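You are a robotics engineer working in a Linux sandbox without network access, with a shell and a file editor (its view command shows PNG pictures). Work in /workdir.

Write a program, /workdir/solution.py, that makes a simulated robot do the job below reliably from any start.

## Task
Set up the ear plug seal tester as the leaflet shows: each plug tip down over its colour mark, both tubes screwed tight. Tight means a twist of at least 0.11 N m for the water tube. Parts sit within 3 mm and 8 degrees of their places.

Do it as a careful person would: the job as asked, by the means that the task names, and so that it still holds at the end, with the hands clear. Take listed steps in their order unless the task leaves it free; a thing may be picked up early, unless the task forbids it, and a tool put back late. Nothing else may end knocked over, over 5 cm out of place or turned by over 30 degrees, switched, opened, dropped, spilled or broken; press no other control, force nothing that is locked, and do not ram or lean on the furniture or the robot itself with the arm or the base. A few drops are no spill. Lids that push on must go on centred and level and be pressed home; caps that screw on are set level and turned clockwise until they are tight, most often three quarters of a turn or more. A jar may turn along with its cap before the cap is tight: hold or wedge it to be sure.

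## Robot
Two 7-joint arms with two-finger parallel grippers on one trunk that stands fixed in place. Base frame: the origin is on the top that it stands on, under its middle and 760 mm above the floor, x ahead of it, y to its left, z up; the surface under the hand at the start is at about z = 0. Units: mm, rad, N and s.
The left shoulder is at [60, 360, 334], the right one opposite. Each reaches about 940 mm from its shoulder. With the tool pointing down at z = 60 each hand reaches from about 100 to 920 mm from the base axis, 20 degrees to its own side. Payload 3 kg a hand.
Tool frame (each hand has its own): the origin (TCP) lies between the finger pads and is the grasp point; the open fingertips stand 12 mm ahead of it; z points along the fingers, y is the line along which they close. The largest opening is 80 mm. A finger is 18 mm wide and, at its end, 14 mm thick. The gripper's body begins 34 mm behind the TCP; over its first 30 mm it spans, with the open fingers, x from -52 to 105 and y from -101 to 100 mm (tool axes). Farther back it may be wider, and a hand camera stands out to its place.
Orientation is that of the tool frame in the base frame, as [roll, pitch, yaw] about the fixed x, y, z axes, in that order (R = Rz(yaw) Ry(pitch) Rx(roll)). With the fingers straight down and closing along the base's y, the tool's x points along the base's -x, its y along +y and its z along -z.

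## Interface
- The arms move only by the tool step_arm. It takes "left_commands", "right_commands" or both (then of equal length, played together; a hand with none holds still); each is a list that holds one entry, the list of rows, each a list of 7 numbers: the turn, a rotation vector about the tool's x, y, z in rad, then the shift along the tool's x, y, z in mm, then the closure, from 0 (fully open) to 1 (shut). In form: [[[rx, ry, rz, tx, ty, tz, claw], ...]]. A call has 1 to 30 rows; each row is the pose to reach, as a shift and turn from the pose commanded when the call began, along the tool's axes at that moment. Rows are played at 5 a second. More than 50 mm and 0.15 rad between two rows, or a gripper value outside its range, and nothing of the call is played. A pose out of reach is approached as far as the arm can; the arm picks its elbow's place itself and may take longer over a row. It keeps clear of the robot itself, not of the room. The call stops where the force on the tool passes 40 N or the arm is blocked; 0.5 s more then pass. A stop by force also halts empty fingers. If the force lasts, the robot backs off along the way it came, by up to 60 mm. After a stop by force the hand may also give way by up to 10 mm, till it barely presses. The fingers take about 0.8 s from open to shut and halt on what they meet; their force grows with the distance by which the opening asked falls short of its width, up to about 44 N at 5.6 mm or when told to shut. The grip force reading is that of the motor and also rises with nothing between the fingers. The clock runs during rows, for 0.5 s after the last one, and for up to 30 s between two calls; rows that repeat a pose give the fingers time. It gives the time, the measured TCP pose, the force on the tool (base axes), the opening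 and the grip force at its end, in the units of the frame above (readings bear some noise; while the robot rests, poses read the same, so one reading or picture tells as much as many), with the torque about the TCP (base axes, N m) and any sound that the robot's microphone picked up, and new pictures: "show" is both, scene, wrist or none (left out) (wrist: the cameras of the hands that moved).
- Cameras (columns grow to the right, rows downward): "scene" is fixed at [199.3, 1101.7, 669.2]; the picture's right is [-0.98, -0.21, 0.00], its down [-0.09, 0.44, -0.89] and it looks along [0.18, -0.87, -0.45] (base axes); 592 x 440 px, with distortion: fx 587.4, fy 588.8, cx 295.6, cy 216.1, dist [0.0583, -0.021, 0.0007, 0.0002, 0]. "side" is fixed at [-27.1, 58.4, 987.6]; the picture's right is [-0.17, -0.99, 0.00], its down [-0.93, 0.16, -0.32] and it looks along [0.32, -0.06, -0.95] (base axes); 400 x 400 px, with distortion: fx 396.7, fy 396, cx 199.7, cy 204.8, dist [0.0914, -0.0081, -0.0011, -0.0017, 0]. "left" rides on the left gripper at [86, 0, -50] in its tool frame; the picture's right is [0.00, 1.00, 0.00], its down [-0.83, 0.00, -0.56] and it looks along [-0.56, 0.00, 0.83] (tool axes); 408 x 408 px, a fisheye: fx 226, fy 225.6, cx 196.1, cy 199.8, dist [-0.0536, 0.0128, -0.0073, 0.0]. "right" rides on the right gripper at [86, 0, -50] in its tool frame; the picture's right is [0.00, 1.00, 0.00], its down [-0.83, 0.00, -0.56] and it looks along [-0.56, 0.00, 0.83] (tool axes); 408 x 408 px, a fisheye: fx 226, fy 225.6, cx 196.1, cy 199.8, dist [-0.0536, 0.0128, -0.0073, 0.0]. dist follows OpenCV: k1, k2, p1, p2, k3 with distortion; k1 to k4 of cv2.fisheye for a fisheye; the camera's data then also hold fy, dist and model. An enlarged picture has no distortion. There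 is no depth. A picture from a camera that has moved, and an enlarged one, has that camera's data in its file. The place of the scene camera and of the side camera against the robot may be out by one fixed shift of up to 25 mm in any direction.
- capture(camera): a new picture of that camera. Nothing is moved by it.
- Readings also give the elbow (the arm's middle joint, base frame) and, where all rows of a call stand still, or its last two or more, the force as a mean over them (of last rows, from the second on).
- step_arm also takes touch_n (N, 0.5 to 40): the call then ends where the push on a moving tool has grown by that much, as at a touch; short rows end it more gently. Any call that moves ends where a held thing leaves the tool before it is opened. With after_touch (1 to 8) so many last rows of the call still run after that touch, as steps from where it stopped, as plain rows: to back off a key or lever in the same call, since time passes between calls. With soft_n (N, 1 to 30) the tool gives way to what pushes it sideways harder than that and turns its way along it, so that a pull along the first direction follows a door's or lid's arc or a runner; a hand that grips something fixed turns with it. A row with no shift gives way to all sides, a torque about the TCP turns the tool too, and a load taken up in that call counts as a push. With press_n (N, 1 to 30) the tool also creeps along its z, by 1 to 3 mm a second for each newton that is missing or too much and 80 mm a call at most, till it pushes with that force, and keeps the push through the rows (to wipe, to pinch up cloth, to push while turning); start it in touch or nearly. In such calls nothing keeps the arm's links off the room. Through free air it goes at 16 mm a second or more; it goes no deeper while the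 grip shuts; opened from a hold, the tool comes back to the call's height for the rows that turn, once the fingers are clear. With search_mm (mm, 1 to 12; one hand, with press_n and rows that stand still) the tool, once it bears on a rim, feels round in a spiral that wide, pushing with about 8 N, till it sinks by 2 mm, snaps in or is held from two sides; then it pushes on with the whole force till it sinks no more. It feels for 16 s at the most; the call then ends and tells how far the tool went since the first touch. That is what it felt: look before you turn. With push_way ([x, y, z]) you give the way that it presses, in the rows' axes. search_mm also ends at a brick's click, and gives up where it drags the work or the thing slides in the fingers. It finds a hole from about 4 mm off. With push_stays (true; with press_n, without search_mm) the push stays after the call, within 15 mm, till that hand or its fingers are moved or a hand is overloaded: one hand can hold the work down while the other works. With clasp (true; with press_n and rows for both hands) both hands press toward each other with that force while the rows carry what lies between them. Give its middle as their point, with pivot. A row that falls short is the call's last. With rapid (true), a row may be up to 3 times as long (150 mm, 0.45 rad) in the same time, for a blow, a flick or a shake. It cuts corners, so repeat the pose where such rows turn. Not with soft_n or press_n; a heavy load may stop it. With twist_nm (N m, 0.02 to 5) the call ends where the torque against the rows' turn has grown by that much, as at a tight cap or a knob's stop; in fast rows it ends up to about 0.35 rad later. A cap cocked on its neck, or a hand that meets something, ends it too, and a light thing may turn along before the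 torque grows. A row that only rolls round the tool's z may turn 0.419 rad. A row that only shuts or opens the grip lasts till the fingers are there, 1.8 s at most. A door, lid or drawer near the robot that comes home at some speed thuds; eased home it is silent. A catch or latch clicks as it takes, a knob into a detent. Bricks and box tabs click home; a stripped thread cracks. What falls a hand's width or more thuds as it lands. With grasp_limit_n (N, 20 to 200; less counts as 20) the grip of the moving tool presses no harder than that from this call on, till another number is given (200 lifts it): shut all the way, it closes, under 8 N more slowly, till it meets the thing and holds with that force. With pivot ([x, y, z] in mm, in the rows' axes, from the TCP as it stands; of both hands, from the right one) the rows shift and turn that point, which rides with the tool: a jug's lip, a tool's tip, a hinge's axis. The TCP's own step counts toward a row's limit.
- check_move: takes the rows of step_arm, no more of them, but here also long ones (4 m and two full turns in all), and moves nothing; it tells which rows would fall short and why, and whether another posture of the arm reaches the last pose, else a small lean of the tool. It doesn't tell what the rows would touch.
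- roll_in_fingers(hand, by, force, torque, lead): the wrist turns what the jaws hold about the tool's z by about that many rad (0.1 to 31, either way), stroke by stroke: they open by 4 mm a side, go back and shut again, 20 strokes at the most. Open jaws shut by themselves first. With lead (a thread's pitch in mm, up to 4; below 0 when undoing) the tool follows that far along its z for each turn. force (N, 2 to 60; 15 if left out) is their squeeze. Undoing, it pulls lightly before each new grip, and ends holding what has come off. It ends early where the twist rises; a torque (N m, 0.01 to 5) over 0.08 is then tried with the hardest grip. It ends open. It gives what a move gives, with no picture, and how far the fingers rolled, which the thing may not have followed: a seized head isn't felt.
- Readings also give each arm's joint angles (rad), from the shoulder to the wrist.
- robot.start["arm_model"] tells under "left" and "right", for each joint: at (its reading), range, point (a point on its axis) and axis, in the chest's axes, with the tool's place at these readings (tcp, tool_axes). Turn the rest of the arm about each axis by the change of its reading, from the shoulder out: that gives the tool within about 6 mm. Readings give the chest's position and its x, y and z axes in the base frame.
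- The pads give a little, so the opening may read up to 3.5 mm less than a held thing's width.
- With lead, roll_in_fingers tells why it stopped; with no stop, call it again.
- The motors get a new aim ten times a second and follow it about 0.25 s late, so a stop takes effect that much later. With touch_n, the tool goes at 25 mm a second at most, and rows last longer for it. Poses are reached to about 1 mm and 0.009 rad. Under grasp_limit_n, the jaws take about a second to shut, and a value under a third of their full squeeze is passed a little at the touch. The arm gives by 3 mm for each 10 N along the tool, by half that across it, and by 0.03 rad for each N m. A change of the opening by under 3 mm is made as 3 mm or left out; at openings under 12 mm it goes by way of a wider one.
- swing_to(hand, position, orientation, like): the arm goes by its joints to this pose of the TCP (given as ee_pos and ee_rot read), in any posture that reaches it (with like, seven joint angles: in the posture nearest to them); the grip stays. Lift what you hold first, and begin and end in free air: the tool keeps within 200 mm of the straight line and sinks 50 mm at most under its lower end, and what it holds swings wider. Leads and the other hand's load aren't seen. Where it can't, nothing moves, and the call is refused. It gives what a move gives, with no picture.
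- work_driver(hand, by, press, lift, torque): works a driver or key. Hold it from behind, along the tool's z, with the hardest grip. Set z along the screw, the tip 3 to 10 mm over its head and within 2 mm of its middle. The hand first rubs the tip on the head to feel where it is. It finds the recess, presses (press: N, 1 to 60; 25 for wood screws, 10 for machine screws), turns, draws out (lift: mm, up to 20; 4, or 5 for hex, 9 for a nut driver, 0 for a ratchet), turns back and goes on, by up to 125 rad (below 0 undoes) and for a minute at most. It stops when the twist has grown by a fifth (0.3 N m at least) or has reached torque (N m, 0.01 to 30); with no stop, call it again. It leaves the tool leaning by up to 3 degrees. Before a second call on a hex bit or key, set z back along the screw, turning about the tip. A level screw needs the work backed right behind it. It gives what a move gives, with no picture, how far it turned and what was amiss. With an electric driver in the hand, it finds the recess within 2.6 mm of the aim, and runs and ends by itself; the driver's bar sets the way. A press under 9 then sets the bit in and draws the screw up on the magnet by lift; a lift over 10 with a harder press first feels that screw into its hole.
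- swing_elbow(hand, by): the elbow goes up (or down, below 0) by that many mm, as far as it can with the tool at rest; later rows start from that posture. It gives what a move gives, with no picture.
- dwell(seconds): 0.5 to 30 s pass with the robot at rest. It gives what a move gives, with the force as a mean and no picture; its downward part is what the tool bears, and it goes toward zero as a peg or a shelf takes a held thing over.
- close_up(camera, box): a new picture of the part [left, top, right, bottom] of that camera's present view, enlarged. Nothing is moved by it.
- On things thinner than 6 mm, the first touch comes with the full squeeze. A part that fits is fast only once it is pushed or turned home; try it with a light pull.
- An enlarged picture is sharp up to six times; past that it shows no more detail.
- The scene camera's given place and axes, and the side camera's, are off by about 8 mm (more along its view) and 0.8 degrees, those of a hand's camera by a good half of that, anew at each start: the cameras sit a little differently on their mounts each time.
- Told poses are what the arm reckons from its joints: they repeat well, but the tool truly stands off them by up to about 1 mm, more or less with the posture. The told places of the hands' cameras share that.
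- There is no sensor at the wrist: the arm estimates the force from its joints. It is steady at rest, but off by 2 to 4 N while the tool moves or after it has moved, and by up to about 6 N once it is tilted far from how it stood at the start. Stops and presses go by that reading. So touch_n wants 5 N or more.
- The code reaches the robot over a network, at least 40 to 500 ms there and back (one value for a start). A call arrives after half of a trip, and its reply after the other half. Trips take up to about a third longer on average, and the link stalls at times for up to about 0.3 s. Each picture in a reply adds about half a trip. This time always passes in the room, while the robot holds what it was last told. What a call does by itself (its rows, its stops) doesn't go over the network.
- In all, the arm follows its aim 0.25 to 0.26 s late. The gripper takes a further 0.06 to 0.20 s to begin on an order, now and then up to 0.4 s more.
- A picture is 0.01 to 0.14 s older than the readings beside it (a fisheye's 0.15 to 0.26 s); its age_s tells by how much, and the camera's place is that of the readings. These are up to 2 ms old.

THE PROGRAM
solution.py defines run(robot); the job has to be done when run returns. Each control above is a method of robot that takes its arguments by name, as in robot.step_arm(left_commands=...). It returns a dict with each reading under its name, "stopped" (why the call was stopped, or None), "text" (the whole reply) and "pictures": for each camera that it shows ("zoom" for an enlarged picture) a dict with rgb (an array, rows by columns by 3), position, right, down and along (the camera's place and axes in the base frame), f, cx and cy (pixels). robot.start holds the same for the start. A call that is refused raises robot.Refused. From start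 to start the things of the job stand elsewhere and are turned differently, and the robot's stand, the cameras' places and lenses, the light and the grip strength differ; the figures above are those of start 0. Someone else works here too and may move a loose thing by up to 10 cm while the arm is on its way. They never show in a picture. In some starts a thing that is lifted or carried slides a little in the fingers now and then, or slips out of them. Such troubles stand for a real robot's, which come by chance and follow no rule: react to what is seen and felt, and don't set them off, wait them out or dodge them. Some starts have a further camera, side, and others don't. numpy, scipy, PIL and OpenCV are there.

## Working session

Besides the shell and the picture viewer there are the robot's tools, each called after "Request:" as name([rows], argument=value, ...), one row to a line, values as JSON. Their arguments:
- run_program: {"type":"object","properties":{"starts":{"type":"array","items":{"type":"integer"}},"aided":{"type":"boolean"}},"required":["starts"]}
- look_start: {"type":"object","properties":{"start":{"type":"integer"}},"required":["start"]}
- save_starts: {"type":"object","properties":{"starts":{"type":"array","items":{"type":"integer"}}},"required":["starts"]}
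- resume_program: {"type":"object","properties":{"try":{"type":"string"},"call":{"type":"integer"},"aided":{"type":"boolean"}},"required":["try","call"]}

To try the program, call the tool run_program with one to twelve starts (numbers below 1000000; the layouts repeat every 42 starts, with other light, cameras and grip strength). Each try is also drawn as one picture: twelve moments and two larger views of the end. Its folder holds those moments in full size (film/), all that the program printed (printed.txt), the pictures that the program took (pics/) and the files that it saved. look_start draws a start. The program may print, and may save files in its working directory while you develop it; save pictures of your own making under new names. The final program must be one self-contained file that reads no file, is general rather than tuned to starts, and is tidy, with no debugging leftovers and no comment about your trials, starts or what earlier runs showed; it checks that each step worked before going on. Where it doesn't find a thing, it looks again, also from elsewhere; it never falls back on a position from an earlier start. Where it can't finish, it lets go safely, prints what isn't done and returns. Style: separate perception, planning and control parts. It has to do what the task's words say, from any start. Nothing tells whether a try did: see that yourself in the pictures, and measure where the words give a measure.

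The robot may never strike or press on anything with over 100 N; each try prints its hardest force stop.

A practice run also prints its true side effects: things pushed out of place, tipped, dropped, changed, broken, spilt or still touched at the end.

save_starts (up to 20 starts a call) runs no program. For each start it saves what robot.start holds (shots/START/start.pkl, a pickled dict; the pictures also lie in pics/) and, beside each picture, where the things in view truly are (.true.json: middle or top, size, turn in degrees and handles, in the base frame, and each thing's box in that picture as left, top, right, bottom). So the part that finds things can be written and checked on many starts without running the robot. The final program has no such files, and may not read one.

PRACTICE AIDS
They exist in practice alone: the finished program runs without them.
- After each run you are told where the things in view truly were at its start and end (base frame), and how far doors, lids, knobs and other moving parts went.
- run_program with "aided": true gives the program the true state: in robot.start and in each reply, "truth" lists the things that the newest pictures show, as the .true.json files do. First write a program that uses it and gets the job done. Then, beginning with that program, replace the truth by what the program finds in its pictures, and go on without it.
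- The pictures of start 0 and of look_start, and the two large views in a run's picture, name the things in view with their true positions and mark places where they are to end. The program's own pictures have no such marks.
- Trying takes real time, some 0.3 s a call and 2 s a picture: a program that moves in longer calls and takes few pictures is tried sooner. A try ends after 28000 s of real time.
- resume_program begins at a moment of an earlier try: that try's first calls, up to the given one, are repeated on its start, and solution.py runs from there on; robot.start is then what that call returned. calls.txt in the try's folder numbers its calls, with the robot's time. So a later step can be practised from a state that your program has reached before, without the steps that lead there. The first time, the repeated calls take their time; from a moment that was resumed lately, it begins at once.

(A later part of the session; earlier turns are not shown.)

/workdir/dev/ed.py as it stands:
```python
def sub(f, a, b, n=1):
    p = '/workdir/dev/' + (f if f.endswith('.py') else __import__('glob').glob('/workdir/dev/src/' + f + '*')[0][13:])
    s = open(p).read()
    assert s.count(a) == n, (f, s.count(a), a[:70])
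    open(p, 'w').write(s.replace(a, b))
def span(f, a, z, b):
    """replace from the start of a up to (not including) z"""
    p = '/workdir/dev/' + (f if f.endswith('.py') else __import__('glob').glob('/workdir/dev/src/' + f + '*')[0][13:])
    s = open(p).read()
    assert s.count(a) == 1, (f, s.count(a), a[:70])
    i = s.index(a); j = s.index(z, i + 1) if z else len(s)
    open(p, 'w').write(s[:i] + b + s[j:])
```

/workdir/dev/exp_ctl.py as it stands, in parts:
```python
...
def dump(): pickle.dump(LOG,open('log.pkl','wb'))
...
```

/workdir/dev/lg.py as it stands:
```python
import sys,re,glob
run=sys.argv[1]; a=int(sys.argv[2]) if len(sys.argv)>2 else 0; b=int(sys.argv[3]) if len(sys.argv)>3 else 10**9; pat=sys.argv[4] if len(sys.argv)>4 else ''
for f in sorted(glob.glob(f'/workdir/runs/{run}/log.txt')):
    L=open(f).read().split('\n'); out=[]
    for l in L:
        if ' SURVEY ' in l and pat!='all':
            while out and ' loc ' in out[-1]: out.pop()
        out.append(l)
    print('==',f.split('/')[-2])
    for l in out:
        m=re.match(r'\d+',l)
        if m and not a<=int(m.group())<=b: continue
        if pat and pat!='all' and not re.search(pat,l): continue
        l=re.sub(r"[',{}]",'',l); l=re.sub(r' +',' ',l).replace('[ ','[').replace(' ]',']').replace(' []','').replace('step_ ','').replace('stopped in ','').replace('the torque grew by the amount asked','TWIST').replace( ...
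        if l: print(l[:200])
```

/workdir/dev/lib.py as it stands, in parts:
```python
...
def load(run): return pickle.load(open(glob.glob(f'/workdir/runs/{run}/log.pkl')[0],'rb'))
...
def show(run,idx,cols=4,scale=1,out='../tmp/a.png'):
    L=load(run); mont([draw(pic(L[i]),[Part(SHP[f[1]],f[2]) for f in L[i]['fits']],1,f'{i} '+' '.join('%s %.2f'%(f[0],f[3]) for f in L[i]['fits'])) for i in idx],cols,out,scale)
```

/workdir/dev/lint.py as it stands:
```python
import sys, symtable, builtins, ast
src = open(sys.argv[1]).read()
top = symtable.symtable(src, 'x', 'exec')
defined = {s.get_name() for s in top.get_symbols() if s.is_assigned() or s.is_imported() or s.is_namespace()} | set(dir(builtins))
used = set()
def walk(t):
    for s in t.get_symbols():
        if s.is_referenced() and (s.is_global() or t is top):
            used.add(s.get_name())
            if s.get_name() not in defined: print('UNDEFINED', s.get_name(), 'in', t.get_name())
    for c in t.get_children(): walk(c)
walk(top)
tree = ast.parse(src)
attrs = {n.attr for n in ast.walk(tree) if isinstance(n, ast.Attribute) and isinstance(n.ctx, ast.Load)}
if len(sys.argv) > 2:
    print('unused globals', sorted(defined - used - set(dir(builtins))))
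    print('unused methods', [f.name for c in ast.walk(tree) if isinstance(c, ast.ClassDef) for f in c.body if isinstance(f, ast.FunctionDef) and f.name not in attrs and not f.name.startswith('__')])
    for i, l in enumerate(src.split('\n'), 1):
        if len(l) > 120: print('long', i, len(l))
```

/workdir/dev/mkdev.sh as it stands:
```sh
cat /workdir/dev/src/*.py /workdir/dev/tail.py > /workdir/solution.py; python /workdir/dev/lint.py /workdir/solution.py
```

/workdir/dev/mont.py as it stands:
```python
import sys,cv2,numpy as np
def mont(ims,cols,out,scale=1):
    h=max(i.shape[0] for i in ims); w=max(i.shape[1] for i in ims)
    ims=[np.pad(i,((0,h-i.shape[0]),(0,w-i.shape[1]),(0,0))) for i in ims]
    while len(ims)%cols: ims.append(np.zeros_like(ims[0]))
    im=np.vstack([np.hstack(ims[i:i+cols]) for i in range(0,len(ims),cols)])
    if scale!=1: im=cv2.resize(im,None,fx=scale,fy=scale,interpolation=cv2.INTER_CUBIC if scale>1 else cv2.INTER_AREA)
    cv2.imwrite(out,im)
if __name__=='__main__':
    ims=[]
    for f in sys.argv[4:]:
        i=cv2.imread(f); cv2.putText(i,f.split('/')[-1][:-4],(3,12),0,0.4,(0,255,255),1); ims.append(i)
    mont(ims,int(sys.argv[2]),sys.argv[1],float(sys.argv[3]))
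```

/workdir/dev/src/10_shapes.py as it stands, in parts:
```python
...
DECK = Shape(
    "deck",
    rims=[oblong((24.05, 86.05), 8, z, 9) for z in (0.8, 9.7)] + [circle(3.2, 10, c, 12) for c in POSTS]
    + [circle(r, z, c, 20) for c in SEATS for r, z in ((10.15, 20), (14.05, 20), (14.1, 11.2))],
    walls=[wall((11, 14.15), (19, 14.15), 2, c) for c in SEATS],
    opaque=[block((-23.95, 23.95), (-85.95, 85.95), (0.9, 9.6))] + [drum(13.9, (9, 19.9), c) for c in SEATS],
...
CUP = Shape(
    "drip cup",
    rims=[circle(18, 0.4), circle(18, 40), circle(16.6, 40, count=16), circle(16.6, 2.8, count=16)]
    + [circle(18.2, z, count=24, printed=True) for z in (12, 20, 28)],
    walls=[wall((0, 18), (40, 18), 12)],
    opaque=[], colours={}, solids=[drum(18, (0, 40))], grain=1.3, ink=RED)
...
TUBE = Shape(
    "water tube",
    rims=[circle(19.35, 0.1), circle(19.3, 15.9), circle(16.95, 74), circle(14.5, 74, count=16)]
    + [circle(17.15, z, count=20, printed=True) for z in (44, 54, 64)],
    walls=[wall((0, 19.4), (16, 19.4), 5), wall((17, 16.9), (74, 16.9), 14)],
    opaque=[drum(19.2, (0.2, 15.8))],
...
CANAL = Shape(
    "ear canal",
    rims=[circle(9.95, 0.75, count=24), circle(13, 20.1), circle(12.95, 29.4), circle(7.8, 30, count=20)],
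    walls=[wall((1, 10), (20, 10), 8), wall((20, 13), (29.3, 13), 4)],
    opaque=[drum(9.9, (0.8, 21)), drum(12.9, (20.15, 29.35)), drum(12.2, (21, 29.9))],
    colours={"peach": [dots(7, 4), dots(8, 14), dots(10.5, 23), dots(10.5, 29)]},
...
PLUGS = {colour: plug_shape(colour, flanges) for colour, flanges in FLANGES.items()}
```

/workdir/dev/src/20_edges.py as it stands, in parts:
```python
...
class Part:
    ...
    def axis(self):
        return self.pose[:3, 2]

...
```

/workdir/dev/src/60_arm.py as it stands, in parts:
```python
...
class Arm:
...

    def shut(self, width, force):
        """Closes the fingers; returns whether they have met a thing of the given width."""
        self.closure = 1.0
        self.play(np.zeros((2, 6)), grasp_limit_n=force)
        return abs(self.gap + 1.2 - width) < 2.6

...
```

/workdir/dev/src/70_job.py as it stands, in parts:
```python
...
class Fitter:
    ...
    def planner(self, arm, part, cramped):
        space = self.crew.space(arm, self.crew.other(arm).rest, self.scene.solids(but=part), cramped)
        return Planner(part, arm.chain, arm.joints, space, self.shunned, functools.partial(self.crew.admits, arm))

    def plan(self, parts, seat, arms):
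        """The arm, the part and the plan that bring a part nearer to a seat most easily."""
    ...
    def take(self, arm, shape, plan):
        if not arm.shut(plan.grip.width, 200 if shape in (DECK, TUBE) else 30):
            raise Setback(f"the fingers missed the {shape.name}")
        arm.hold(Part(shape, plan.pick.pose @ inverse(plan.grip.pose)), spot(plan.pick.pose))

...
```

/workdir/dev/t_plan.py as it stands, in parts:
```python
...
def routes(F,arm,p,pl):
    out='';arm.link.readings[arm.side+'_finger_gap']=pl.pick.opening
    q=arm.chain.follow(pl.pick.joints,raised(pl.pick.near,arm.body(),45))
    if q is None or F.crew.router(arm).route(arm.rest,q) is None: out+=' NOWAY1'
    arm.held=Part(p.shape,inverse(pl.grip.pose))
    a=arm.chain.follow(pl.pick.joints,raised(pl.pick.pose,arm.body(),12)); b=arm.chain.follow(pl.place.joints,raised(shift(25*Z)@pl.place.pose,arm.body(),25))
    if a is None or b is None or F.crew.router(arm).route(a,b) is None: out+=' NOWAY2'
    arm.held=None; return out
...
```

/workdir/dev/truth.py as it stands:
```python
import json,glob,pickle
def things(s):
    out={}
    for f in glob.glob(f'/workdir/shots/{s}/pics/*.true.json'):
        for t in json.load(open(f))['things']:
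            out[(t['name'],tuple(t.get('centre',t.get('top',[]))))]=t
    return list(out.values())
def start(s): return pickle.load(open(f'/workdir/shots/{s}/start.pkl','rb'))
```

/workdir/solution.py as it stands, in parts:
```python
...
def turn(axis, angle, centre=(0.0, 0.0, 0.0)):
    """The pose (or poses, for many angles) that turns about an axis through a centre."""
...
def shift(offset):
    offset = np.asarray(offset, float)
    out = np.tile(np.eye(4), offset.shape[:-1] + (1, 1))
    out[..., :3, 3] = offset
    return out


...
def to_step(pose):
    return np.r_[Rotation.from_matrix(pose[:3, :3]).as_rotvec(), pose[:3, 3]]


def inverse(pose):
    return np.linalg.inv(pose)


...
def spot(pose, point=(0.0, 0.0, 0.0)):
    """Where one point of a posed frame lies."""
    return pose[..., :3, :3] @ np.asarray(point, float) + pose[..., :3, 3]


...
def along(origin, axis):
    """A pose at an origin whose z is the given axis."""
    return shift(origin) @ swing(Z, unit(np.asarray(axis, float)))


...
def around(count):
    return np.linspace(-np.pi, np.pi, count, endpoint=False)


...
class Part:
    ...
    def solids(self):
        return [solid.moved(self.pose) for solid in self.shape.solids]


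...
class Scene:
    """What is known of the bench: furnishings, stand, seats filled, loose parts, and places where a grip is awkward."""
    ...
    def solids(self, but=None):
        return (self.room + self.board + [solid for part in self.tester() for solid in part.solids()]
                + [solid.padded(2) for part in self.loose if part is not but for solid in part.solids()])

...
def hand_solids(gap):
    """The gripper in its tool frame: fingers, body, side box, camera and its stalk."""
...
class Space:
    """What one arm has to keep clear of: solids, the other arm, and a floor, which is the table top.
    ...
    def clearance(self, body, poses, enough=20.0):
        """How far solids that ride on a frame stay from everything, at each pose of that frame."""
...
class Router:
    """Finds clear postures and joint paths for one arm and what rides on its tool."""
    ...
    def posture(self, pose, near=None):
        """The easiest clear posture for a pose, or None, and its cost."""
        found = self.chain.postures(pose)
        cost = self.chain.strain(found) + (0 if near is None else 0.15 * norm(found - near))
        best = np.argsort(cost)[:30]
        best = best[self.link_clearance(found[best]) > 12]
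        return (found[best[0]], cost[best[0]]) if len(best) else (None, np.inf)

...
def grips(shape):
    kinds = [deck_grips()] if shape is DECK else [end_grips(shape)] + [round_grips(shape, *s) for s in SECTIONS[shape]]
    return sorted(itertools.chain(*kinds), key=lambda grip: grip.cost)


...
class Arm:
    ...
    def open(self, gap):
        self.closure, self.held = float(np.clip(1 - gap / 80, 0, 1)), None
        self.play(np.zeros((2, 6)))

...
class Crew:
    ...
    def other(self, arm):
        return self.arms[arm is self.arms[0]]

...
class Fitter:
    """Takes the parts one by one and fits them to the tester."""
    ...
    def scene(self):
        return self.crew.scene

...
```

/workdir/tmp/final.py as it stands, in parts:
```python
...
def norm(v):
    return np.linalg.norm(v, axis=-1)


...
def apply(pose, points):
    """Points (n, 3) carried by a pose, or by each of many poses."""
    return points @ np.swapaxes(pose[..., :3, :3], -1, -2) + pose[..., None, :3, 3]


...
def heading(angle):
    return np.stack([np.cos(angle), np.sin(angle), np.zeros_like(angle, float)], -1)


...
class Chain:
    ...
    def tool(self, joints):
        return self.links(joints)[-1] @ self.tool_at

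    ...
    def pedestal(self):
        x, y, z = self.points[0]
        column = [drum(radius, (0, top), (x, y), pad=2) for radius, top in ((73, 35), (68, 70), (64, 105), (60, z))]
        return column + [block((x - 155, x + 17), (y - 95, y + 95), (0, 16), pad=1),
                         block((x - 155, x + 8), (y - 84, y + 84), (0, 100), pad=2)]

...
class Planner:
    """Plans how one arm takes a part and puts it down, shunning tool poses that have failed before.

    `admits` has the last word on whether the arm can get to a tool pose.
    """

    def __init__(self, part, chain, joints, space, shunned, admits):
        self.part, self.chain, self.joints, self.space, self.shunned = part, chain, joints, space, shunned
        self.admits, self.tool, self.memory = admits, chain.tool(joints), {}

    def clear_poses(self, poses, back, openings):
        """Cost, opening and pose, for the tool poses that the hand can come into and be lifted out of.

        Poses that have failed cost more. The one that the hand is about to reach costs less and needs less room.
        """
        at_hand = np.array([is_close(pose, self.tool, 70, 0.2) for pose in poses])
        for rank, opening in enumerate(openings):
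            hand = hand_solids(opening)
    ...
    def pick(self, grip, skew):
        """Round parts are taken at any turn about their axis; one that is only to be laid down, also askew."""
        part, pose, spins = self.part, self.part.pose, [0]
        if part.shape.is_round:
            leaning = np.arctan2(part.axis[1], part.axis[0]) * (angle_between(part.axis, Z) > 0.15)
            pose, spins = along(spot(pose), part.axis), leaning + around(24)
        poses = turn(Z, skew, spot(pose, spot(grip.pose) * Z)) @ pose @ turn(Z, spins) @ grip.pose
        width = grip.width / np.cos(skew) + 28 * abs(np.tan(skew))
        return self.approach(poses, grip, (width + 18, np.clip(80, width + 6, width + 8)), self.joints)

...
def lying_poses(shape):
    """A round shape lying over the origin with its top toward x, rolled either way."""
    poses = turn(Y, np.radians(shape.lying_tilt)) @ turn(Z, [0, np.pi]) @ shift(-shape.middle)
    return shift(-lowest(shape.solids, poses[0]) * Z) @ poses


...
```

```bash
cd /workdir/dev; export OMP_NUM_THREADS=1; python lg.py '030_start220056' 224 520 all > ../tmp/o.txt; grep -c CHECK ../tmp/o.txt; grep -v "loc \(tube\|canal\|deck\|yellow\|black\)\|tester\|CHECK" ../tmp/o.txt | head -30 | cut -c1-230; cat > t1.py <<'E'
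from lib import *
show('030_start220056',[111,112,113,114],4,0.8)
E
python t1.py
```

```text
132
== 030_start220056
276 263 PLAN right cup [367.2 -270.7 26.6] lean -90 [-13.4 -7. 20.] open 80 cost 1.6/23.0 cpu 16
282 291 loc cup [128.1 269.2 17.5] t90 r0.52 | err [0.1 1.2 -0.5] t90 #111
284 295 loc cup [128.2 269.2 17.6] t90 r0.49 | err [0.2 1.2 -0.4] t90 #112
313 295 PLAN right cup [367.2 -270.7 26.6] lean -90 [-13.4 -7. 20.] open 80 cost 0.5/21.9 cpu 8
317 312 r grip: 30 [135.8 258.2 27.1] [0.9 1.0 -0.2] [0.35 0.14 -0.05] 41.6 q7 -1.15
317 312 SETBACK the fingers missed the cup
324 321 seat cup [297.9 33.6 37.4] t0 r0.77 | err [0.9 -0.4 -0.6] t0 #114
328 326 seat cup [291.2 -35.9 46.3] t7 r0.13 | err [-5.8 -69.9 8.3] t0 #116
346 330 loc cup [439.4 -405.2 25.4] t36 r0.22 | err [142.4 -439.2 -12.6] t0 #132
360 343 loc cup [123.5 272. 17.6] t90 r0.56 | err [0.5 0. -0.4] t90 #143
360 343 SURVEY 8/8 cpu 11
377 343 SETBACK no cup was found within reach
381 367 seat cup [297.3 34. 37.6] t0 r0.69 | err [0.3 0. -0.4] t0 #145
385 371 seat cup [292.5 -35.2 43.5] t6 r0.19 | err [-4.5 -69.2 5.5] t0 #147
402 376 loc cup [123.2 272.2 17.6] t90 r0.55 | err [0.2 0.2 -0.4] t90 #162
419 388 SURVEY 8/8 cpu 9
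436 388 SETBACK no cup was found within reach
440 412 seat cup [297.9 33.5 37.7] t0 r0.76 | err [0.9 -0.5 -0.3] t0 #178
444 417 seat cup [291.4 -36. 46.2] t6 r0.13 | err [-5.6 -70. 8.2] t0 #180
475 435 loc cup [124.2 273.2 17.6] t90 r0.54 | err [1.2 1.2 -0.4] t90 #206
475 435 SURVEY 8/8 cpu 11
491 435 SETBACK no cup was found within reach
495 460 seat cup [297.4 34. 37.7] t0 r0.67 | err [0.4 -0. -0.3] t0 #208
499 464 seat cup [291.2 -35.1 45.6] t7 r0.26 | err [-5.8 -69.1 7.6] t0 #210
515 469 loc cup [123.3 272.4 17.6] t90 r0.55 | err [0.3 0.4 -0.4] t90 #224
```

View /workdir/runs/030_start220056/film.png

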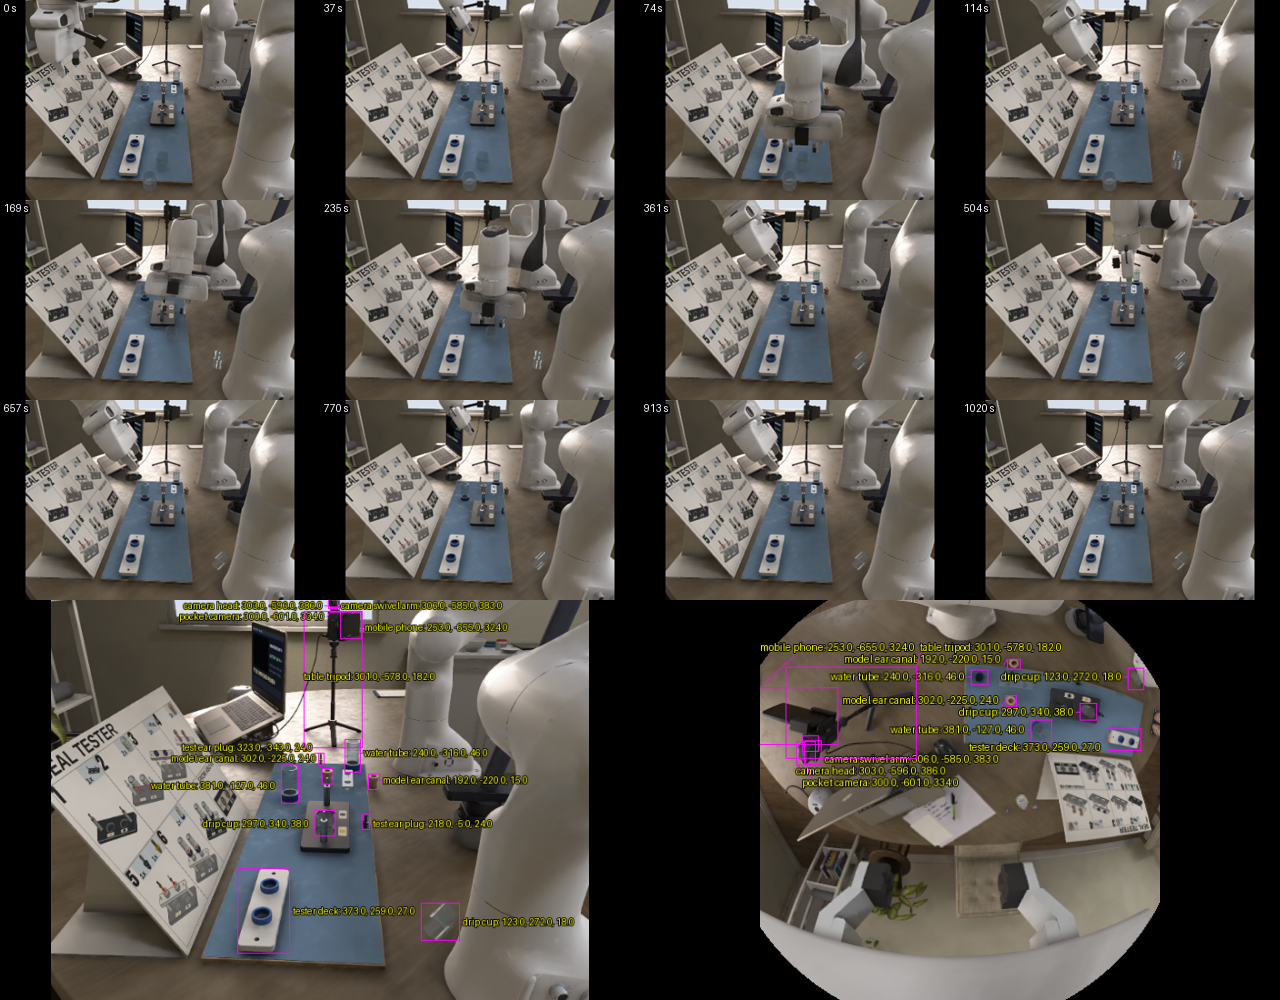

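```bash
cd /workdir/dev; sed -n '224,228p;314,320p' ../runs/030_start220056/calls.txt | cut -c1-420; ls; ls ../runs/030_start220056 | head
```

```text
224 273.9 s check_move
225 274.0 s check_move
226 274.4 s check_move
227 274.7 s check_move
228 274.8 s check_move
314 306.1 s step_arm
315 307.3 s step_arm
316 309.7 s step_arm
317 311.6 s step_arm
318 312.8 s step_arm
319 315.0 s step_arm
320 316.5 s step_arm
an1.py
an2.py
an3.py
an4.py
an5.py
an6.py
an7.py
an8.py
an9.py
base_ctl.py
cal0.py
cam.py
collect.py
cupm.py
cupm2.py
dims.py
dims2.py
e1.py
ed.py
exp1.py
exp2.py
exp3.py
exp_ctl.py
final_v1.py
lg.py
lib.py
lint.py
meas1.py
meas2.py
mkdev.sh
mkexp.sh
mkheld.py
mkset.py
mktiles.py
mont.py
old
ov.py
pr1.py
red.py
s.py
src
t1.py
t_36.py
t_az.py
t_cal.py
t_chk.py
t_col.py
t_det.py
t_drop.py
t_end.py
t_h.py
t_head.py
t_held.py
t_held2.py
t_held3.py
t_near.py
t_plan.py
t_r.py
t_top.py
t_tw.py
t_why.py
tail.py
truth.py
v_det.py
calls.txt
film
film.png
log.pkl
log.txt
pics
printed.txt
solution.py
sw.pkl
```

```bash
cd /workdir/dev; cat t_near.py; echo ------; cat t_drop.py; echo -----; cat mkexp.sh; cat exp3.py | head -60
```

```text
from lib import *
CAL=pickle.load(open('../tmp/cal.pkl','rb'))
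SH={'drip cup':[CUP],'model ear canal':[CANAL],'test ear plug':list(PLUGS.values()),'tester deck':[DECK],'water tube':[TUBE]}
out=[]
for f in sorted(glob.glob('../runs/012_*/log.pkl')):
    L=pickle.load(open(f,'rb'))
    for a,b in zip(L,L[1:]):
        if a['tag']=='far' and b['tag']=='near':
            t=a['part']; c=np.array(t['centre']); M=CAL[f,a['hand']][0]; A,B=mk(a,M),mk(b,M); t0=time.time()
            shs=SH[t['name']]
            if len(shs)>1: col=sample(A.rgb,A.project(c[None]))[0]; shs=[shs[int(int(col[0])-int(col[2])<30)]]
            sh=shs[0]; P=resting_poses(sh); P=shift(c+[2,-2,0]-spot(P,sh.middle))@P
            p=best_fit(sh,*slide(sh,P,A,10),A,4); T=fit(sh,p.pose,[A,B]); q=Part(sh,T)
            out.append((sh.name,T,a,b,M)); e=q.middle-c; ra,rb=rating(sh,T,A),rating(sh,T,B)
            if '-v' in sys.argv or norm(e)>1.5 or abs(tilt(q)-t['tilt'])>2: print(f[17:19],sh.name[:10].ljust(10),t['tilt'],'%.2f'%p.score,p.middle-c,'%.1f'%tilt(p),'|',e,'%.1f %.2f %.2f %.1fs'%(tilt(q),ra,rb,time.time()-t0))
pickle.dump(out,open('../tmp/near.pkl','wb')); print(len(out))
------
from t_plan import *
def case(n):
    rng=np.random.default_rng(n); s=n%42; F=world(s); sc=F.scene; k=int(rng.integers(9)); seat=F.seats[k]
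    for st in F.seats[:k+1]:
        ps=[p for p in sc.loose if p.shape is st.shape]
        if not ps: return None
        p=ps[0]; sc.loose.remove(p)
    sc.filled=F.seats[:k]; sh=seat.shape; sp=Space([x for x in sc.solids() if x is not sc.board[0]]+F.crew.arms[0].chain.pedestal()+F.crew.arms[1].chain.pedestal())
    for _ in range(200):
        f=rng.choice([0,rng.random()]); c=(1-f)*p.middle+f*spot(sc.stand)+rng.normal(0,45,3); c[2]=sc.level(c)
        P=shift(c)@turn(Z,rng.uniform(-3.14,3.14))@(lying_poses(sh)[0] if sh.is_round else np.eye(4)); q=Part(sh,P)
        if np.ptp(sc.level(q.surface()))>1 and c[2]<5: continue
        if sp.distances(q.surface()).min()>-2: sc.loose.append(q); return F,q,seat
def job(n):
    c=case(n)
    if not c: return ''
    F,q,seat=c; d=f'{n} {q.shape.name} {(q.middle-spot(F.scene.stand)).round()} h{np.degrees(np.arctan2(q.axis[1],q.axis[0])):.0f}'
    try: arm,p,pl=F.plan([q],seat,F.crew.arms); F.scene.loose.remove(q); return d+' %.1f'%pl.cost+routes(F,arm,p,pl)
    except Setback: return d+' NONE'
if __name__=='__main__':
    for n in range(160): print(job(n),flush=True)
-----
cat /workdir/dev/src/00_head.py /workdir/dev/src/40_kin.py /workdir/dev/exp_ctl.py - > /workdir/solution.py
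def run(robot):
    R = dict(robot.start); C = [1.0]; out = []; rng = np.random.default_rng(1); S = {}
    def play(rows, **k):
        r = robot.step_arm(left_commands=[[[*map(float, s), C[0]] for s in rows]], **k); R.update(r); return not r['stopped']
    def pose(): return from_step([*Rotation.from_euler('xyz', R['left_ee_rot']).as_rotvec(), *R['left_ee_pos']])
    def opn():
        C[0] = 1 - 44 / 80; play(np.zeros((2, 6)))
    def shut(f):
        C[0] = 1.0; play(np.zeros((2, 6)), grasp_limit_n=f); assert R['left_finger_gap'] > 30
    def tz(): return R['left_torque'][2]
    def q7(): return R['left_joint angles'][6]
    def truth():
        T = robot.close_up(camera='left', box=[40, 80, 360, 400])['truth']; p = np.array(R['left_ee_pos'])
        t = min((t for t in T if t['name'] == 'water tube'), key=lambda t: np.linalg.norm(p - t['centre']))
        Y_ = {(x['name'], bool(norm((np.array(x['centre']) - t['centre'])[:2]) < 15)): x['yaw'] for x in T if x is not t and x['name'] in ('tester deck', 'model ear canal', 'water tube', 'tester stand', 'test ear plug')}
        old = S.get('y', Y_); d = np.mean([(Y_[k] - old[k] + 180) % 360 - 180 for k in Y_ if k in old]); S['y'] = Y_; S['c'] = np.array(t['centre'])
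        return '[st %.1f rel %d z%d]' % (d, (t['yaw'] - Y_['tester deck', False]) % 360, t['centre'][2])
    def back(to):
        opn(); b = q7() - to
        for _ in range(2): play(np.outer(np.arange(1, 9) / 16, [0, 0, b, 0, 0, 0]))
        truth(); up = swing(pose()[:3, 2], -Z, spot(pose())) @ pose()
        play([to_step(inverse(pose()) @ shift(S['c'] + 23.5 * Z - spot(up)) @ up)] * 3)
    screw = np.array([0, 0, 1, 0, 0, 2 / (2 * np.pi)])
    try:
        out.append(truth())
        for s in range(3):
            back(2.3); shut(200); play(np.outer(np.linspace(0, 5.3, 31)[1:], screw)); out.append(truth())
        for cyc, (v, f, lim) in enumerate([(0.18, 200, 0.2), (0.06, 200, 0.3), (0.18, 20, 0.2), (0.06, 20, 0.3)] * 3):
            back(2.0 + rng.uniform(0, 0.52)); shut(f); line = 'v%.2f f%d gap %.1f' % (v, f, R['left_finger_gap'])
            while q7() > -2.5:
                n = int(min(30, (q7() + 3) / v))
                if not play(np.outer(np.arange(1, n + 1) * v, screw), twist_nm=lim):
                    line += ' stop' + truth()
                    if not play(np.outer(np.linspace(0, 0.25, 13)[1:], screw), twist_nm=0.2):
                        line += ' creep' + truth(); break
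            for step in (0.05, 0.08, 0.11):
                if C[0] < 1: shut(f)
                play(np.outer(np.array([1, 2, 3, 4, 5, 5, 5]) / 5, [0, 0, step, 0, 0, 0])); a = tz(); g = R['left_finger_gap']; opn()
                line += ' | %.2f g%.1f' % (a - tz(), g) + truth()
            out.append(line)
            shut(200); play(np.outer(np.linspace(0, -rng.uniform(1, 1.5), 16)[1:], screw)); out[-1] += ' undo' + truth()
        opn()
    finally:
        open('out.txt', 'w').write('\n'.join(out) + '\n')
```

```bash
cd /workdir/dev; export OMP_NUM_THREADS=1; cat t_plan.py | head -50; cat > t1.py <<'E'
from lib import *
L=load('030_start220056')
for i in (111,112,143): 
    f=L[i]['fits'][0]; p=Part(CUP,f[2]); print(p.middle,p.axis,np.degrees(np.arctan2(p.axis[1],p.axis[0])), L[i]['tool'].round(2).tolist())
E
python t1.py
```

```text
from lib import *
from truth import *
from multiprocessing import Pool
SH={'drip cup':CUP,'model ear canal':CANAL,'test ear plug':PLUGS['yellow'],'tester deck':DECK,'water tube':TUBE}
def world(s):
    rng=np.random.default_rng(s); T=things(s)
    class R: pass
    R.start=start(s); F=Fitter(R); F.seats=leaflet_steps(['yellow','yellow'])
    lf=[t for t in T if t['name']=='tester leaflet'][0]['centre']; c=[297-50*(lf[0]<535),50*(lf[1]>160),9.]; sc=F.crew.scene=Scene(shift(c))
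    for t in T:
        if t['name'] in SH:
            sh=SH[t['name']]; tl=np.radians(t['tilt'])
            R=turn(Z,np.radians(t['yaw']+90))@turn(Y,tl) if sh is DECK else turn(Z,rng.normal(0,.12)+(np.sign(t['centre'][1]-c[1])*np.pi/2 if abs(t['centre'][1]-c[1])>345 else np.pi*(t['centre'][0]<c[0])))@turn(Y,tl)
            if sh is DECK and (R[0,2]>0)!=(t['centre'][0]>c[0]): R=turn(Z,np.pi)@R
            P=shift(t['centre']-spot(R,sh.middle))@R; S=apply(P,sh.surface); low=(S[:,2]-sc.level(S)).min()
            sc.loose.append(Part(sh,shift(max(0,-low)*Z)@P))
    for a in F.crew.arms: a.link.readings[a.side+'_joint angles']=a.rest
    F.crew.admits=lambda *a:True
    return F
def routes(F,arm,p,pl):
    out='';arm.link.readings[arm.side+'_finger_gap']=pl.pick.opening
    q=arm.chain.follow(pl.pick.joints,raised(pl.pick.near,arm.body(),45))
    if q is None or F.crew.router(arm).route(arm.rest,q) is None: out+=' NOWAY1'
    arm.held=Part(p.shape,inverse(pl.grip.pose))
    a=arm.chain.follow(pl.pick.joints,raised(pl.pick.pose,arm.body(),12)); b=arm.chain.follow(pl.place.joints,raised(shift(25*Z)@pl.place.pose,arm.body(),25))
    if a is None or b is None or F.crew.router(arm).route(a,b) is None: out+=' NOWAY2'
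    arm.held=None; return out
def job(s):
    F=world(s); sc=F.scene; out=[]
    for seat in F.seats:
        ps=[p for p in sc.loose if p.shape is seat.shape]; txt=''; t0=time.time(); hard=False
        for k in range(4 if ps else 0):
            try: arm,p,pl=F.plan(ps,seat,F.crew.arms)
            except Setback: txt+=f' {ps[0].middle.round()} NONE'; hard=True; sc.loose.remove(ps[0]); break
            sc.loose.remove(p); r=routes(F,arm,p,pl)
            txt+=(f' {p.middle.round()} t{tilt(p):.0f}' if not k else '')+f" {arm.side[0]}{'F' if pl.final else 'U' if pl.goal[2,2]>.5 else 'L'}{pl.cost:.1f}"+r
            hard|=bool(r) or pl.cost>(6 if pl.final else 9 if pl.goal[2,2]>.5 else 14) or k>2
            if pl.final: break
            ps=[Part(p.shape,pl.goal)]; sc.loose+=ps
        if hard: out.append(f'{s} {seat.shape.name}{txt} {time.time()-t0:.0f}s')
        sc.filled.append(seat)
    return out
if __name__=='__main__':
    for o in Pool(2).imap(job,[int(a) for a in sys.argv[1:]] or range(42)):
        for l in o: print(l,flush=True)
    print('done')
[128.09 269.24  17.45] [0.27 0.96 0.  ] 74.22303806610175 [[0.52, -0.8, -0.31, 145.8], [-0.69, -0.6, 0.4, 246.3], [-0.5, 0.0, -0.86, 112.5], [0.0, 0.0, 0.0, 1.0]]
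[128.21 269.24  17.58] [0.27 0.96 0.  ] 74.10280524819674 [[0.53, -0.8, -0.3, 145.9], [-0.69, -0.61, 0.4, 246.3], [-0.5, -0.0, -0.87, 53.1], [0.0, 0.0, 0.0, 1.0]]
[123.48 272.03  17.6 ] [0.64 0.77 0.  ] 50.278265733259516 [[-0.83, 0.0, -0.56, 360.3], [0.0, 1.0, 0.0, 214.7], [0.56, -0.0, -0.83, 290.0], [0.0, 0.0, 0.0, 1.0]]
```

```bash
cd /workdir/dev; export OMP_NUM_THREADS=1; cat > exp4.py <<'E'


def run(robot):
    import pickle
    F = Fitter(robot); crew = F.crew; crew.scene = Scene(shift([297, 0, 9])); arm = crew.arms[1]
    part = Part(CUP, shift([123.4, 272.1, 17.6]) @ turn(Z, np.radians(50.3)) @ turn(Y, np.pi / 2) @ shift(-CUP.middle))
    space = Space(crew.scene.solids() + crew.pedestals); ped = Space(crew.pedestals, floor=-np.inf)
    router = Router(arm.chain, crew.space(arm, crew.other(arm).rest, crew.scene.solids(), True), [])
    C = []
    for gi, grip in enumerate(grips(CUP)):
        for skew in (0, 0.25, -0.25, 0.5, -0.5):
            pose = along(spot(part.pose), part.axis); spins = np.arctan2(part.axis[1], part.axis[0]) + around(96)
            poses = turn(Z, skew, spot(pose, spot(grip.pose) * Z)) @ pose @ turn(Z, spins) @ grip.pose
            poses = poses[poses[:, 2, 2] < -0.45]
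            op = grip.width / np.cos(skew) + 28 * abs(np.tan(skew)) + 8
            if not len(poses): continue
            ok = space.clearance(hand_solids(op), poses) > 1
            for p in poses[ok]:
                g = ped.clearance(hand_solids(op), p[None], 60.)[0]
                if g > 4: C.append((g, gi, skew, op, p))
    C.sort(key=lambda c: -c[0]); out = []
    C = C[:120] + C[120::max(1, (len(C) - 120) // 150)]
    for g, gi, skew, op, p in C:
        rows = arm.rows([to_step(inverse(arm.pose) @ p)], 1 - op / 80)
        t = robot.check_move(**rows)['text'] if hasattr(robot, 'check_move') else ''
        out.append((g, gi, skew, op, p, router.posture(p)[1], t))
    pickle.dump(out, open('out.pkl', 'wb')); print(len(out), [round(o[0]) for o in out[::20]])
E
cat src/*.py exp4.py > ../solution.py; cat > t1.py <<'E'
from t_plan import *
exec(open('exp4.py').read())
class R: pass
R.start=start(0); os.chdir('../tmp'); run(R)
E
time python t1.py
```

```text
206 [30, 19, 17, 15, 13, 10, 9, 8, 7, 6, 4]
real	0m5.493s
user	0m5.361s
sys	0m0.120s
```

Request:
resume_program(try="030_start220056", call=325, aided=true)

```text
start 220056: the program crashed; ended at 325 s after 0 calls; force stops 0; side effects: none; picture: runs/031_start220056/film.png
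truly, at the start (base frame, mm): tester deck middle [373.0, 259.0, 27.0], turned 90.0 degrees; drip cup middle [285.0, 297.0, 29.0], turned 169.0 degrees; model ear canal middle [302.0, -225.0, 24.0], turned -179.0 degrees; test ear plug middle [323.0, -343.0, 24.0], turned -64.0 degrees; drip cup middle [315.0, 367.0, 24.0], turned -1.0 degrees; model ear canal middle [192.0, -220.0, 15.0], turned 158.0 degrees; test ear plug middle [218.0, -5.0, 24.0], turned -152.0 degrees; water tube middle [381.0, -127.0, 46.0], turned 176.0 degrees; water tube middle [240.0, -316.0, 46.0], turned -102.0 degrees; tester leaflet middle [560.0, 135.0, 133.0], turned -90.0 degrees; ear plug case lid middle [653.0, -137.0, 28.0], turned to 26.0 degrees (shut 0.0, open 170.0); ear plug case middle [655.0, -136.0, 8.0], turned -73.0 degrees; three-flange ear plug middle [709.0, -181.0, 6.0], turned 68.0 degrees; three-flange ear plug middle [687.0, -71.0, 6.0], turned -67.0 degrees; usb plug middle [540.0, -426.0, 47.0], turned -154.0 degrees; blue parts board middle [325.0, 0.0, 14.0], turned -90.0 degrees
truly, at the end (base frame, mm): tester deck middle [373.0, 259.0, 27.0], turned 90.0 degrees; drip cup middle [123.0, 272.0, 18.0], turned -40.0 degrees; model ear canal middle [302.0, -225.0, 24.0], turned -179.0 degrees; test ear plug middle [323.0, -343.0, 24.0], turned -64.0 degrees; drip cup middle [297.0, 34.0, 38.0], turned 45.0 degrees; model ear canal middle [192.0, -220.0, 15.0], turned 158.0 degrees; test ear plug middle [218.0, -5.0, 24.0], turned -152.0 degrees; water tube middle [381.0, -127.0, 46.0], turned 176.0 degrees; water tube middle [240.0, -316.0, 46.0], turned -102.0 degrees; tester stand middle [294.0, 0.0, 47.0], turned -90.0 degrees; blue parts board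 middle [325.0, 0.0, 14.0], turned -90.0 degrees; tester leaflet middle [560.0, 135.0, 133.0], turned -90.0 degrees; ear plug case lid middle [653.0, -137.0, 28.0], turned to 26.0 degrees (shut 0.0, open 170.0); ear plug case middle [655.0, -136.0, 8.0], turned -73.0 degrees; right mouse button middle [448.0, -404.0, 25.0], slid to -0.0 (shut 0.0, open 1.0); computer mouse middle [474.0, -401.0, 17.0], turned -141.0 degrees
truly, parts that move: ear plug case lid turns from 0 (shut) to 170 (open) degrees: 26 at the start, 26 to 26 on the way, 26 at the end; camera swivel arm turns from -90 (shut) to 90 (open) degrees: -0 at the start, -0 to -0 on the way, -0 at the end; camera head turns from -45 (shut) to 45 (open) degrees: -0 at the start, -0 to -0 on the way, -0 at the end; right mouse button slides from 0 (shut) to 1 (open) mm: -0 at the start, -0 to -0 on the way, -0 at the end; mouse wheel turns from 0 (shut) to 360 (open) degrees: -0 at the start, -0 to -0 on the way, -0 at the end; left mouse button slides from 0 (shut) to 1 (open) mm: -0 at the start, -0 to -0 on the way, -0 at the end
Traceback (most recent call last):
  File "solution.py", line 1996, in run
    F = Fitter(robot); crew = F.crew; crew.scene = Scene(shift([297, 0, 9])); arm = crew.arms[1]
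  File "solution.py", line 1720, in __init__
    self.crew = Crew(robot)
                ~~~~^^^^^^^
  File "solution.py", line 1504, in __init__
    self.arms = [Arm(link, "left"), Arm(link, "right")]
                 ~~~^^^^^^^^^^^^^^
  File "solution.py", line 1373, in __init__
    self.lens, self.mount = start["pictures"][side], MOUNT
                            ~~~~~~~~~~~~~~~~~^^^^^^
KeyError: 'left'
```

```bash
cd /workdir/dev; sed -i "s/^    import pickle$/    import pickle; robot.start['pictures'] = {s: robot.capture(camera=s)['pictures'][s] for s in ('left', 'right')}/" exp4.py; cat src/*.py exp4.py > ../solution.py
```

```text
(no output)
```

Request:
resume_program(try="030_start220056", call=325, aided=true)

```text
start 220056: the program ran to its end; ended at 346 s after 207 calls; force stops 0; side effects: none; picture: runs/032_start220056/film.png
truly, at the start (base frame, mm): tester deck middle [373.0, 259.0, 27.0], turned 90.0 degrees; drip cup middle [285.0, 297.0, 29.0], turned 169.0 degrees; model ear canal middle [302.0, -225.0, 24.0], turned -179.0 degrees; test ear plug middle [323.0, -343.0, 24.0], turned -64.0 degrees; drip cup middle [315.0, 367.0, 24.0], turned -1.0 degrees; model ear canal middle [192.0, -220.0, 15.0], turned 158.0 degrees; test ear plug middle [218.0, -5.0, 24.0], turned -152.0 degrees; water tube middle [381.0, -127.0, 46.0], turned 176.0 degrees; water tube middle [240.0, -316.0, 46.0], turned -102.0 degrees; tester leaflet middle [560.0, 135.0, 133.0], turned -90.0 degrees; ear plug case lid middle [653.0, -137.0, 28.0], turned to 26.0 degrees (shut 0.0, open 170.0); ear plug case middle [655.0, -136.0, 8.0], turned -73.0 degrees; three-flange ear plug middle [709.0, -181.0, 6.0], turned 68.0 degrees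; three-flange ear plug middle [687.0, -71.0, 6.0], turned -67.0 degrees; usb plug middle [540.0, -426.0, 47.0], turned -154.0 degrees; blue parts board middle [325.0, 0.0, 14.0], turned -90.0 degrees
truly, at the end (base frame, mm): tester deck middle [373.0, 259.0, 27.0], turned 90.0 degrees; drip cup middle [123.0, 272.0, 18.0], turned -40.0 degrees; model ear canal middle [302.0, -225.0, 24.0], turned -179.0 degrees; test ear plug middle [323.0, -343.0, 24.0], turned -64.0 degrees; drip cup middle [297.0, 34.0, 38.0], turned 45.0 degrees; model ear canal middle [192.0, -220.0, 15.0], turned 158.0 degrees; test ear plug middle [218.0, -5.0, 24.0], turned -152.0 degrees; water tube middle [381.0, -127.0, 46.0], turned 176.0 degrees; water tube middle [240.0, -316.0, 46.0], turned -102.0 degrees; tester stand middle [294.0, 0.0, 47.0], turned -90.0 degrees; blue parts board middle [325.0, 0.0, 14.0], turned -90.0 degrees; tester leaflet middle [560.0, 135.0, 133.0], turned -90.0 degrees; ear plug case lid middle [653.0, -137.0, 28.0], turned to 26.0 degrees (shut 0.0, open 170.0); ear plug case middle [655.0, -136.0, 8.0], turned -73.0 degrees; right mouse button middle [448.0, -404.0, 25.0], slid to -0.0 (shut 0.0, open 1.0); computer mouse middle [474.0, -401.0, 17.0], turned -141.0 degrees
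truly, parts that move: ear plug case lid turns from 0 (shut) to 170 (open) degrees: 26 at the start, 26 to 26 on the way, 26 at the end; right mouse button slides from 0 (shut) to 1 (open) mm: -0 at the start, -0 to -0 on the way, -0 at the end
205 [30, 19, 17, 15, 13, 10, 9, 8, 7, 6, 4]
```

```bash
cd /workdir/dev; export OMP_NUM_THREADS=1; cat > t1.py <<'E'
from t_plan import *
import re
O=pickle.load(open('../runs/032_start220056/out.pkl','rb'))
class R: pass
R.start=start(0); F=Fitter(R); P=F.crew.arms[0].chain.pedestal()
print(sum('no clear' not in o[-1] for o in O),len(O))
for k,(g,gi,skew,op,p,strain,t) in enumerate(O):
    ok='no clear' not in t
    if ok and k<400 or k<12:
        gs=[Space([s],floor=-np.inf).clearance(hand_solids(op),p[None],80.)[0] for s in P]
        print(k,int(ok),np.round(gs),'grip',spot(grips(CUP)[gi].pose).round(),'w',grips(CUP)[gi].width,'skew',skew,'lean %.0f'%np.degrees(np.arccos(-p[2,2])),'cam','up' if p[2,0]>0 else 'down',spot(p).round(),'strain %.1f'%strain)
E
python t1.py | head -60
```

```text
6 205
0 0 [30. 35. 30. 30. 30. 39.] grip [-13.  -7.  20.] w 40.0 skew 0 lean 49 cam up [135. 263.  21.] strain 0.4
1 0 [28. 33. 29. 28. 29. 39.] grip [-13.  -4.  20.] w 40.0 skew 0 lean 49 cam up [133. 264.  23.] strain 0.4
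2 0 [26. 31. 35. 32. 27. 39.] grip [-13.   0.  20.] w 40.0 skew 0 lean 52 cam up [132. 265.  26.] strain 0.4
3 0 [25. 30. 29. 25. 27. 38.] grip [-13.   0.  20.] w 40.0 skew 0 lean 49 cam up [131. 266.  26.] strain 0.3
4 1 [24. 29. 33. 37. 27. 37.] grip [-13.   4.  20.] w 40.0 skew 0 lean 56 cam up [130. 266.  28.] strain 0.4
5 0 [27. 24. 24. 28. 27. 30.] grip [-13.  -4.  20.] w 40.0 skew 0 lean 34 cam down [132. 265.  27.] strain 0.2
6 0 [23. 28. 32. 30. 27. 36.] grip [-13.   4.  20.] w 40.0 skew 0 lean 52 cam up [130. 267.  29.] strain 0.4
7 0 [29. 34. 24. 23. 30. 33.] grip [-13.  -7.  20.] w 40.0 skew 0 lean 45 cam up [134. 263.  22.] strain 0.3
8 0 [22. 27. 29. 23. 26. 36.] grip [-13.   4.  20.] w 40.0 skew 0 lean 49 cam up [129. 267.  29.] strain 0.3
9 0 [22. 27. 31. 35. 27. 35.] grip [-13.   7.  20.] w 40.0 skew 0 lean 56 cam up [129. 267.  31.] strain 0.4
10 0 [21. 26. 30. 28. 26. 34.] grip [-13.   7.  20.] w 40.0 skew 0 lean 52 cam up [128. 268.  31.] strain 0.4
11 0 [29. 21. 22. 26. 29. 29.] grip [-13.  -7.  20.] w 40.0 skew 0 lean 30 cam down [133. 264.  26.] strain 0.2
21 1 [31. 36. 40. 40. 19. 28.] grip [-13.   4.  20.] w 40.0 skew -0.25 lean 56 cam up [129. 265.  28.] strain 0.7
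23 1 [29. 34. 38. 38. 19. 26.] grip [-13.   7.  20.] w 40.0 skew -0.25 lean 56 cam up [128. 266.  31.] strain 0.7
48 1 [31. 29. 28. 32. 16. 27.] grip [-13.   0.  20.] w 40.0 skew -0.25 lean 37 cam down [128. 266.  28.] strain 0.3
113 1 [30. 30. 30. 34. 10. 21.] grip [-13.  -7.  20.] w 40.0 skew -0.5 lean 37 cam down [128. 259.  24.] strain 0.2
135 1 [27. 28. 28. 32.  9. 19.] grip [-13.  -4.  20.] w 40.0 skew -0.5 lean 37 cam down [128. 262.  26.] strain 0.2
```

```bash
cd /workdir/dev; export OMP_NUM_THREADS=1; cat > e1.py <<'E'
from ed import *
sub('50','''    `admits` has the last word on whether the arm can get to a tool pose.
    """

    def __init__(self, part, chain, joints, space, shunned, admits):
        self.part, self.chain, self.joints, self.space, self.shunned = part, chain, joints, space, shunned
        self.admits, self.tool, self.memory = admits, chain.tool(joints), {}
''','''    `admits` has the last word on whether the arm can get to a tool pose. `spins` are the turns about a round
    part's axis at which a grip is tried.
    """

    def __init__(self, part, chain, joints, space, shunned, admits, spins):
        self.part, self.chain, self.joints, self.space, self.shunned = part, chain, joints, space, shunned
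        self.admits, self.spins, self.tool, self.memory = admits, spins, chain.tool(joints), {}
''')
sub('50','leaning + around(24)','leaning + self.spins')
sub('70','''        return Planner(part, arm.chain, arm.joints, space, self.shunned, functools.partial(self.crew.admits, arm))
''','''        admits, spins = functools.partial(self.crew.admits, arm), around(96 if cramped else 24)
        return Planner(part, arm.chain, arm.joints, space, self.shunned, admits, spins)
''')
sub('60','''    def shut(self, width, force):
        """Closes the fingers; returns whether they have met a thing of the given width."""
''','''    def shut(self, width, force, excess=0.0):
        """Closes the fingers; returns whether they have met a thing of the given width, or wider by an excess."""
''')
sub('60','return abs(self.gap + 1.2 - width) < 2.6','return width - 3.8 < self.gap < width + 1.4 + excess')
sub('70','''        if not arm.shut(plan.grip.width, 200 if shape in (DECK, TUBE) else 30):
''','''        """Grips a part; one that is only to be laid down elsewhere may sit askew between the fingers."""
        if not arm.shut(plan.grip.width, 200 if shape in (DECK, TUBE) else 30, 9 * (plan.goal[2, 2] < 0.5)):
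''')
E
python e1.py; cat > t1.py <<'E'
from t_plan import *
class R: pass
R.start=start(0); F=Fitter(R); crew=F.crew; crew.scene=Scene(shift([297,0,9])); crew.scene.filled=F.seats[:1]
for a in crew.arms: a.link.readings[a.side+'_joint angles']=a.rest
N=[0]
def admits(arm,pose,op):
    if Space(crew.pedestals,floor=-np.inf).clearance(hand_solids(op),pose[None],40.)[0]>33: return True
    N[0]+=1
    gs=np.array([[Space([s],floor=-np.inf).clearance(hand_solids(op),pose[None],80.)[0] for s in a.chain.pedestal()] for a in crew.arms]).min(0)
    return (gs>[23.5,27.5,27.5,32.5,8,15]).all()
crew.admits=admits
def case(sh,x,y,a):
    part=Part(sh,shift([x,y,0])@turn(Z,np.radians(a))@lying_poses(sh)[0]); crew.scene.loose=[part]; seat=[s for s in F.seats if s.shape is sh][-1]; N[0]=0; t=time.time()
    try:
        arm,p,pl=F.plan([part],seat,crew.arms); crew.scene.loose=[]; r=f'{arm.side} lean {np.degrees(np.arccos(-pl.pick.pose[2,2])):.0f} cost {pl.cost:.1f}'+routes(F,arm,p,pl)
    except Setback: r='NONE'
    print(sh.name,x,y,a,r,'asks',N[0],'%.0fs'%(time.time()-t),flush=True)
if __name__=='__main__':
    case(CUP,123.4,272.1,50.3); case(CUP,128.2,269.2,74); case(TUBE,77,-245,82+90); case(TUBE,77,-245,82-90)
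E
cp t1.py t_ped.py; python t1.py
```

```text
drip cup 123.4 272.1 50.3 right lean 56 cost 16.7 asks 24 19s
drip cup 128.2 269.2 74 right lean 52 cost 17.3 asks 62 26s
water tube 77 -245 172 right lean 52 cost 15.9 asks 19 24s
water tube 77 -245 -8 right lean 49 cost 15.7 asks 19 17s
```

```bash
cd /workdir/dev; export OMP_NUM_THREADS=1; sed -n '64,90p' tail.py | cut -c1-220; sh mkdev.sh; cat > t2.py <<'E'
from t_ped import *
for sh in (CUP,CANAL,PLUGS['yellow'],TUBE):
    for gap in (1,15):
        for rel in (0,30,60,90,135,180):
            d=heading(np.radians(-45)); a=-45+rel
            P=turn(Z,np.radians(a))@lying_poses(sh)[0]
            r=next(r for r in range(70,160) if norm((apply(shift(r*d)@P,sh.surface))[:,:2]).min()>73+gap)
            print('gap',gap,'rel',rel,end=' '); case(sh,round(60+r*d[0]),round(360+r*d[1]),a)
E
nohup python t2.py > ../tmp/ped.txt 2>&1 &
```

```text
_init = Setback.__init__
Setback.__init__ = lambda self, *a: (_init(self, *a), say('SETBACK', *a))[0]
_run = run
def run(robot):
    w = time.time()
    try: _run(robot)
    except Exception: say(traceback.format_exc()); print(traceback.format_exc()[-600:])
    finally:
        print('t %.0f wall %.0f pics %d' % (STATE['t'], time.time() - w, len(LOG)))
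        open('log.txt', 'w').write('\n'.join(LINES) + '\n'); pickle.dump(SW, open('sw.pkl', 'wb')); pickle.dump(LOG, open('log.pkl', 'wb'))
```

```bash
cd /workdir/dev; sed -i "s/^    w = time.time()$/    w = time.time()\n    if 'left' not in robot.start['pictures'] or 'right' not in robot.start['pictures']: robot.start['pictures'] = {s: robot.capture(camera=s)['pictures'][s] for s in ('left', 'right')}/" tail.py; sh mkdev.sh; tail -9 ../solution.py | cut -c1-120
```

```text
_run = run
def run(robot):
    w = time.time()
    if 'left' not in robot.start['pictures'] or 'right' not in robot.start['pictures']: robot.start['pictures'] = {s: ro
    try: _run(robot)
    except Exception: say(traceback.format_exc()); print(traceback.format_exc()[-600:])
    finally:
        print('t %.0f wall %.0f pics %d' % (STATE['t'], time.time() - w, len(LOG)))
        open('log.txt', 'w').write('\n'.join(LINES) + '\n'); pickle.dump(SW, open('sw.pkl', 'wb')); pickle.dump(LOG, ope
```

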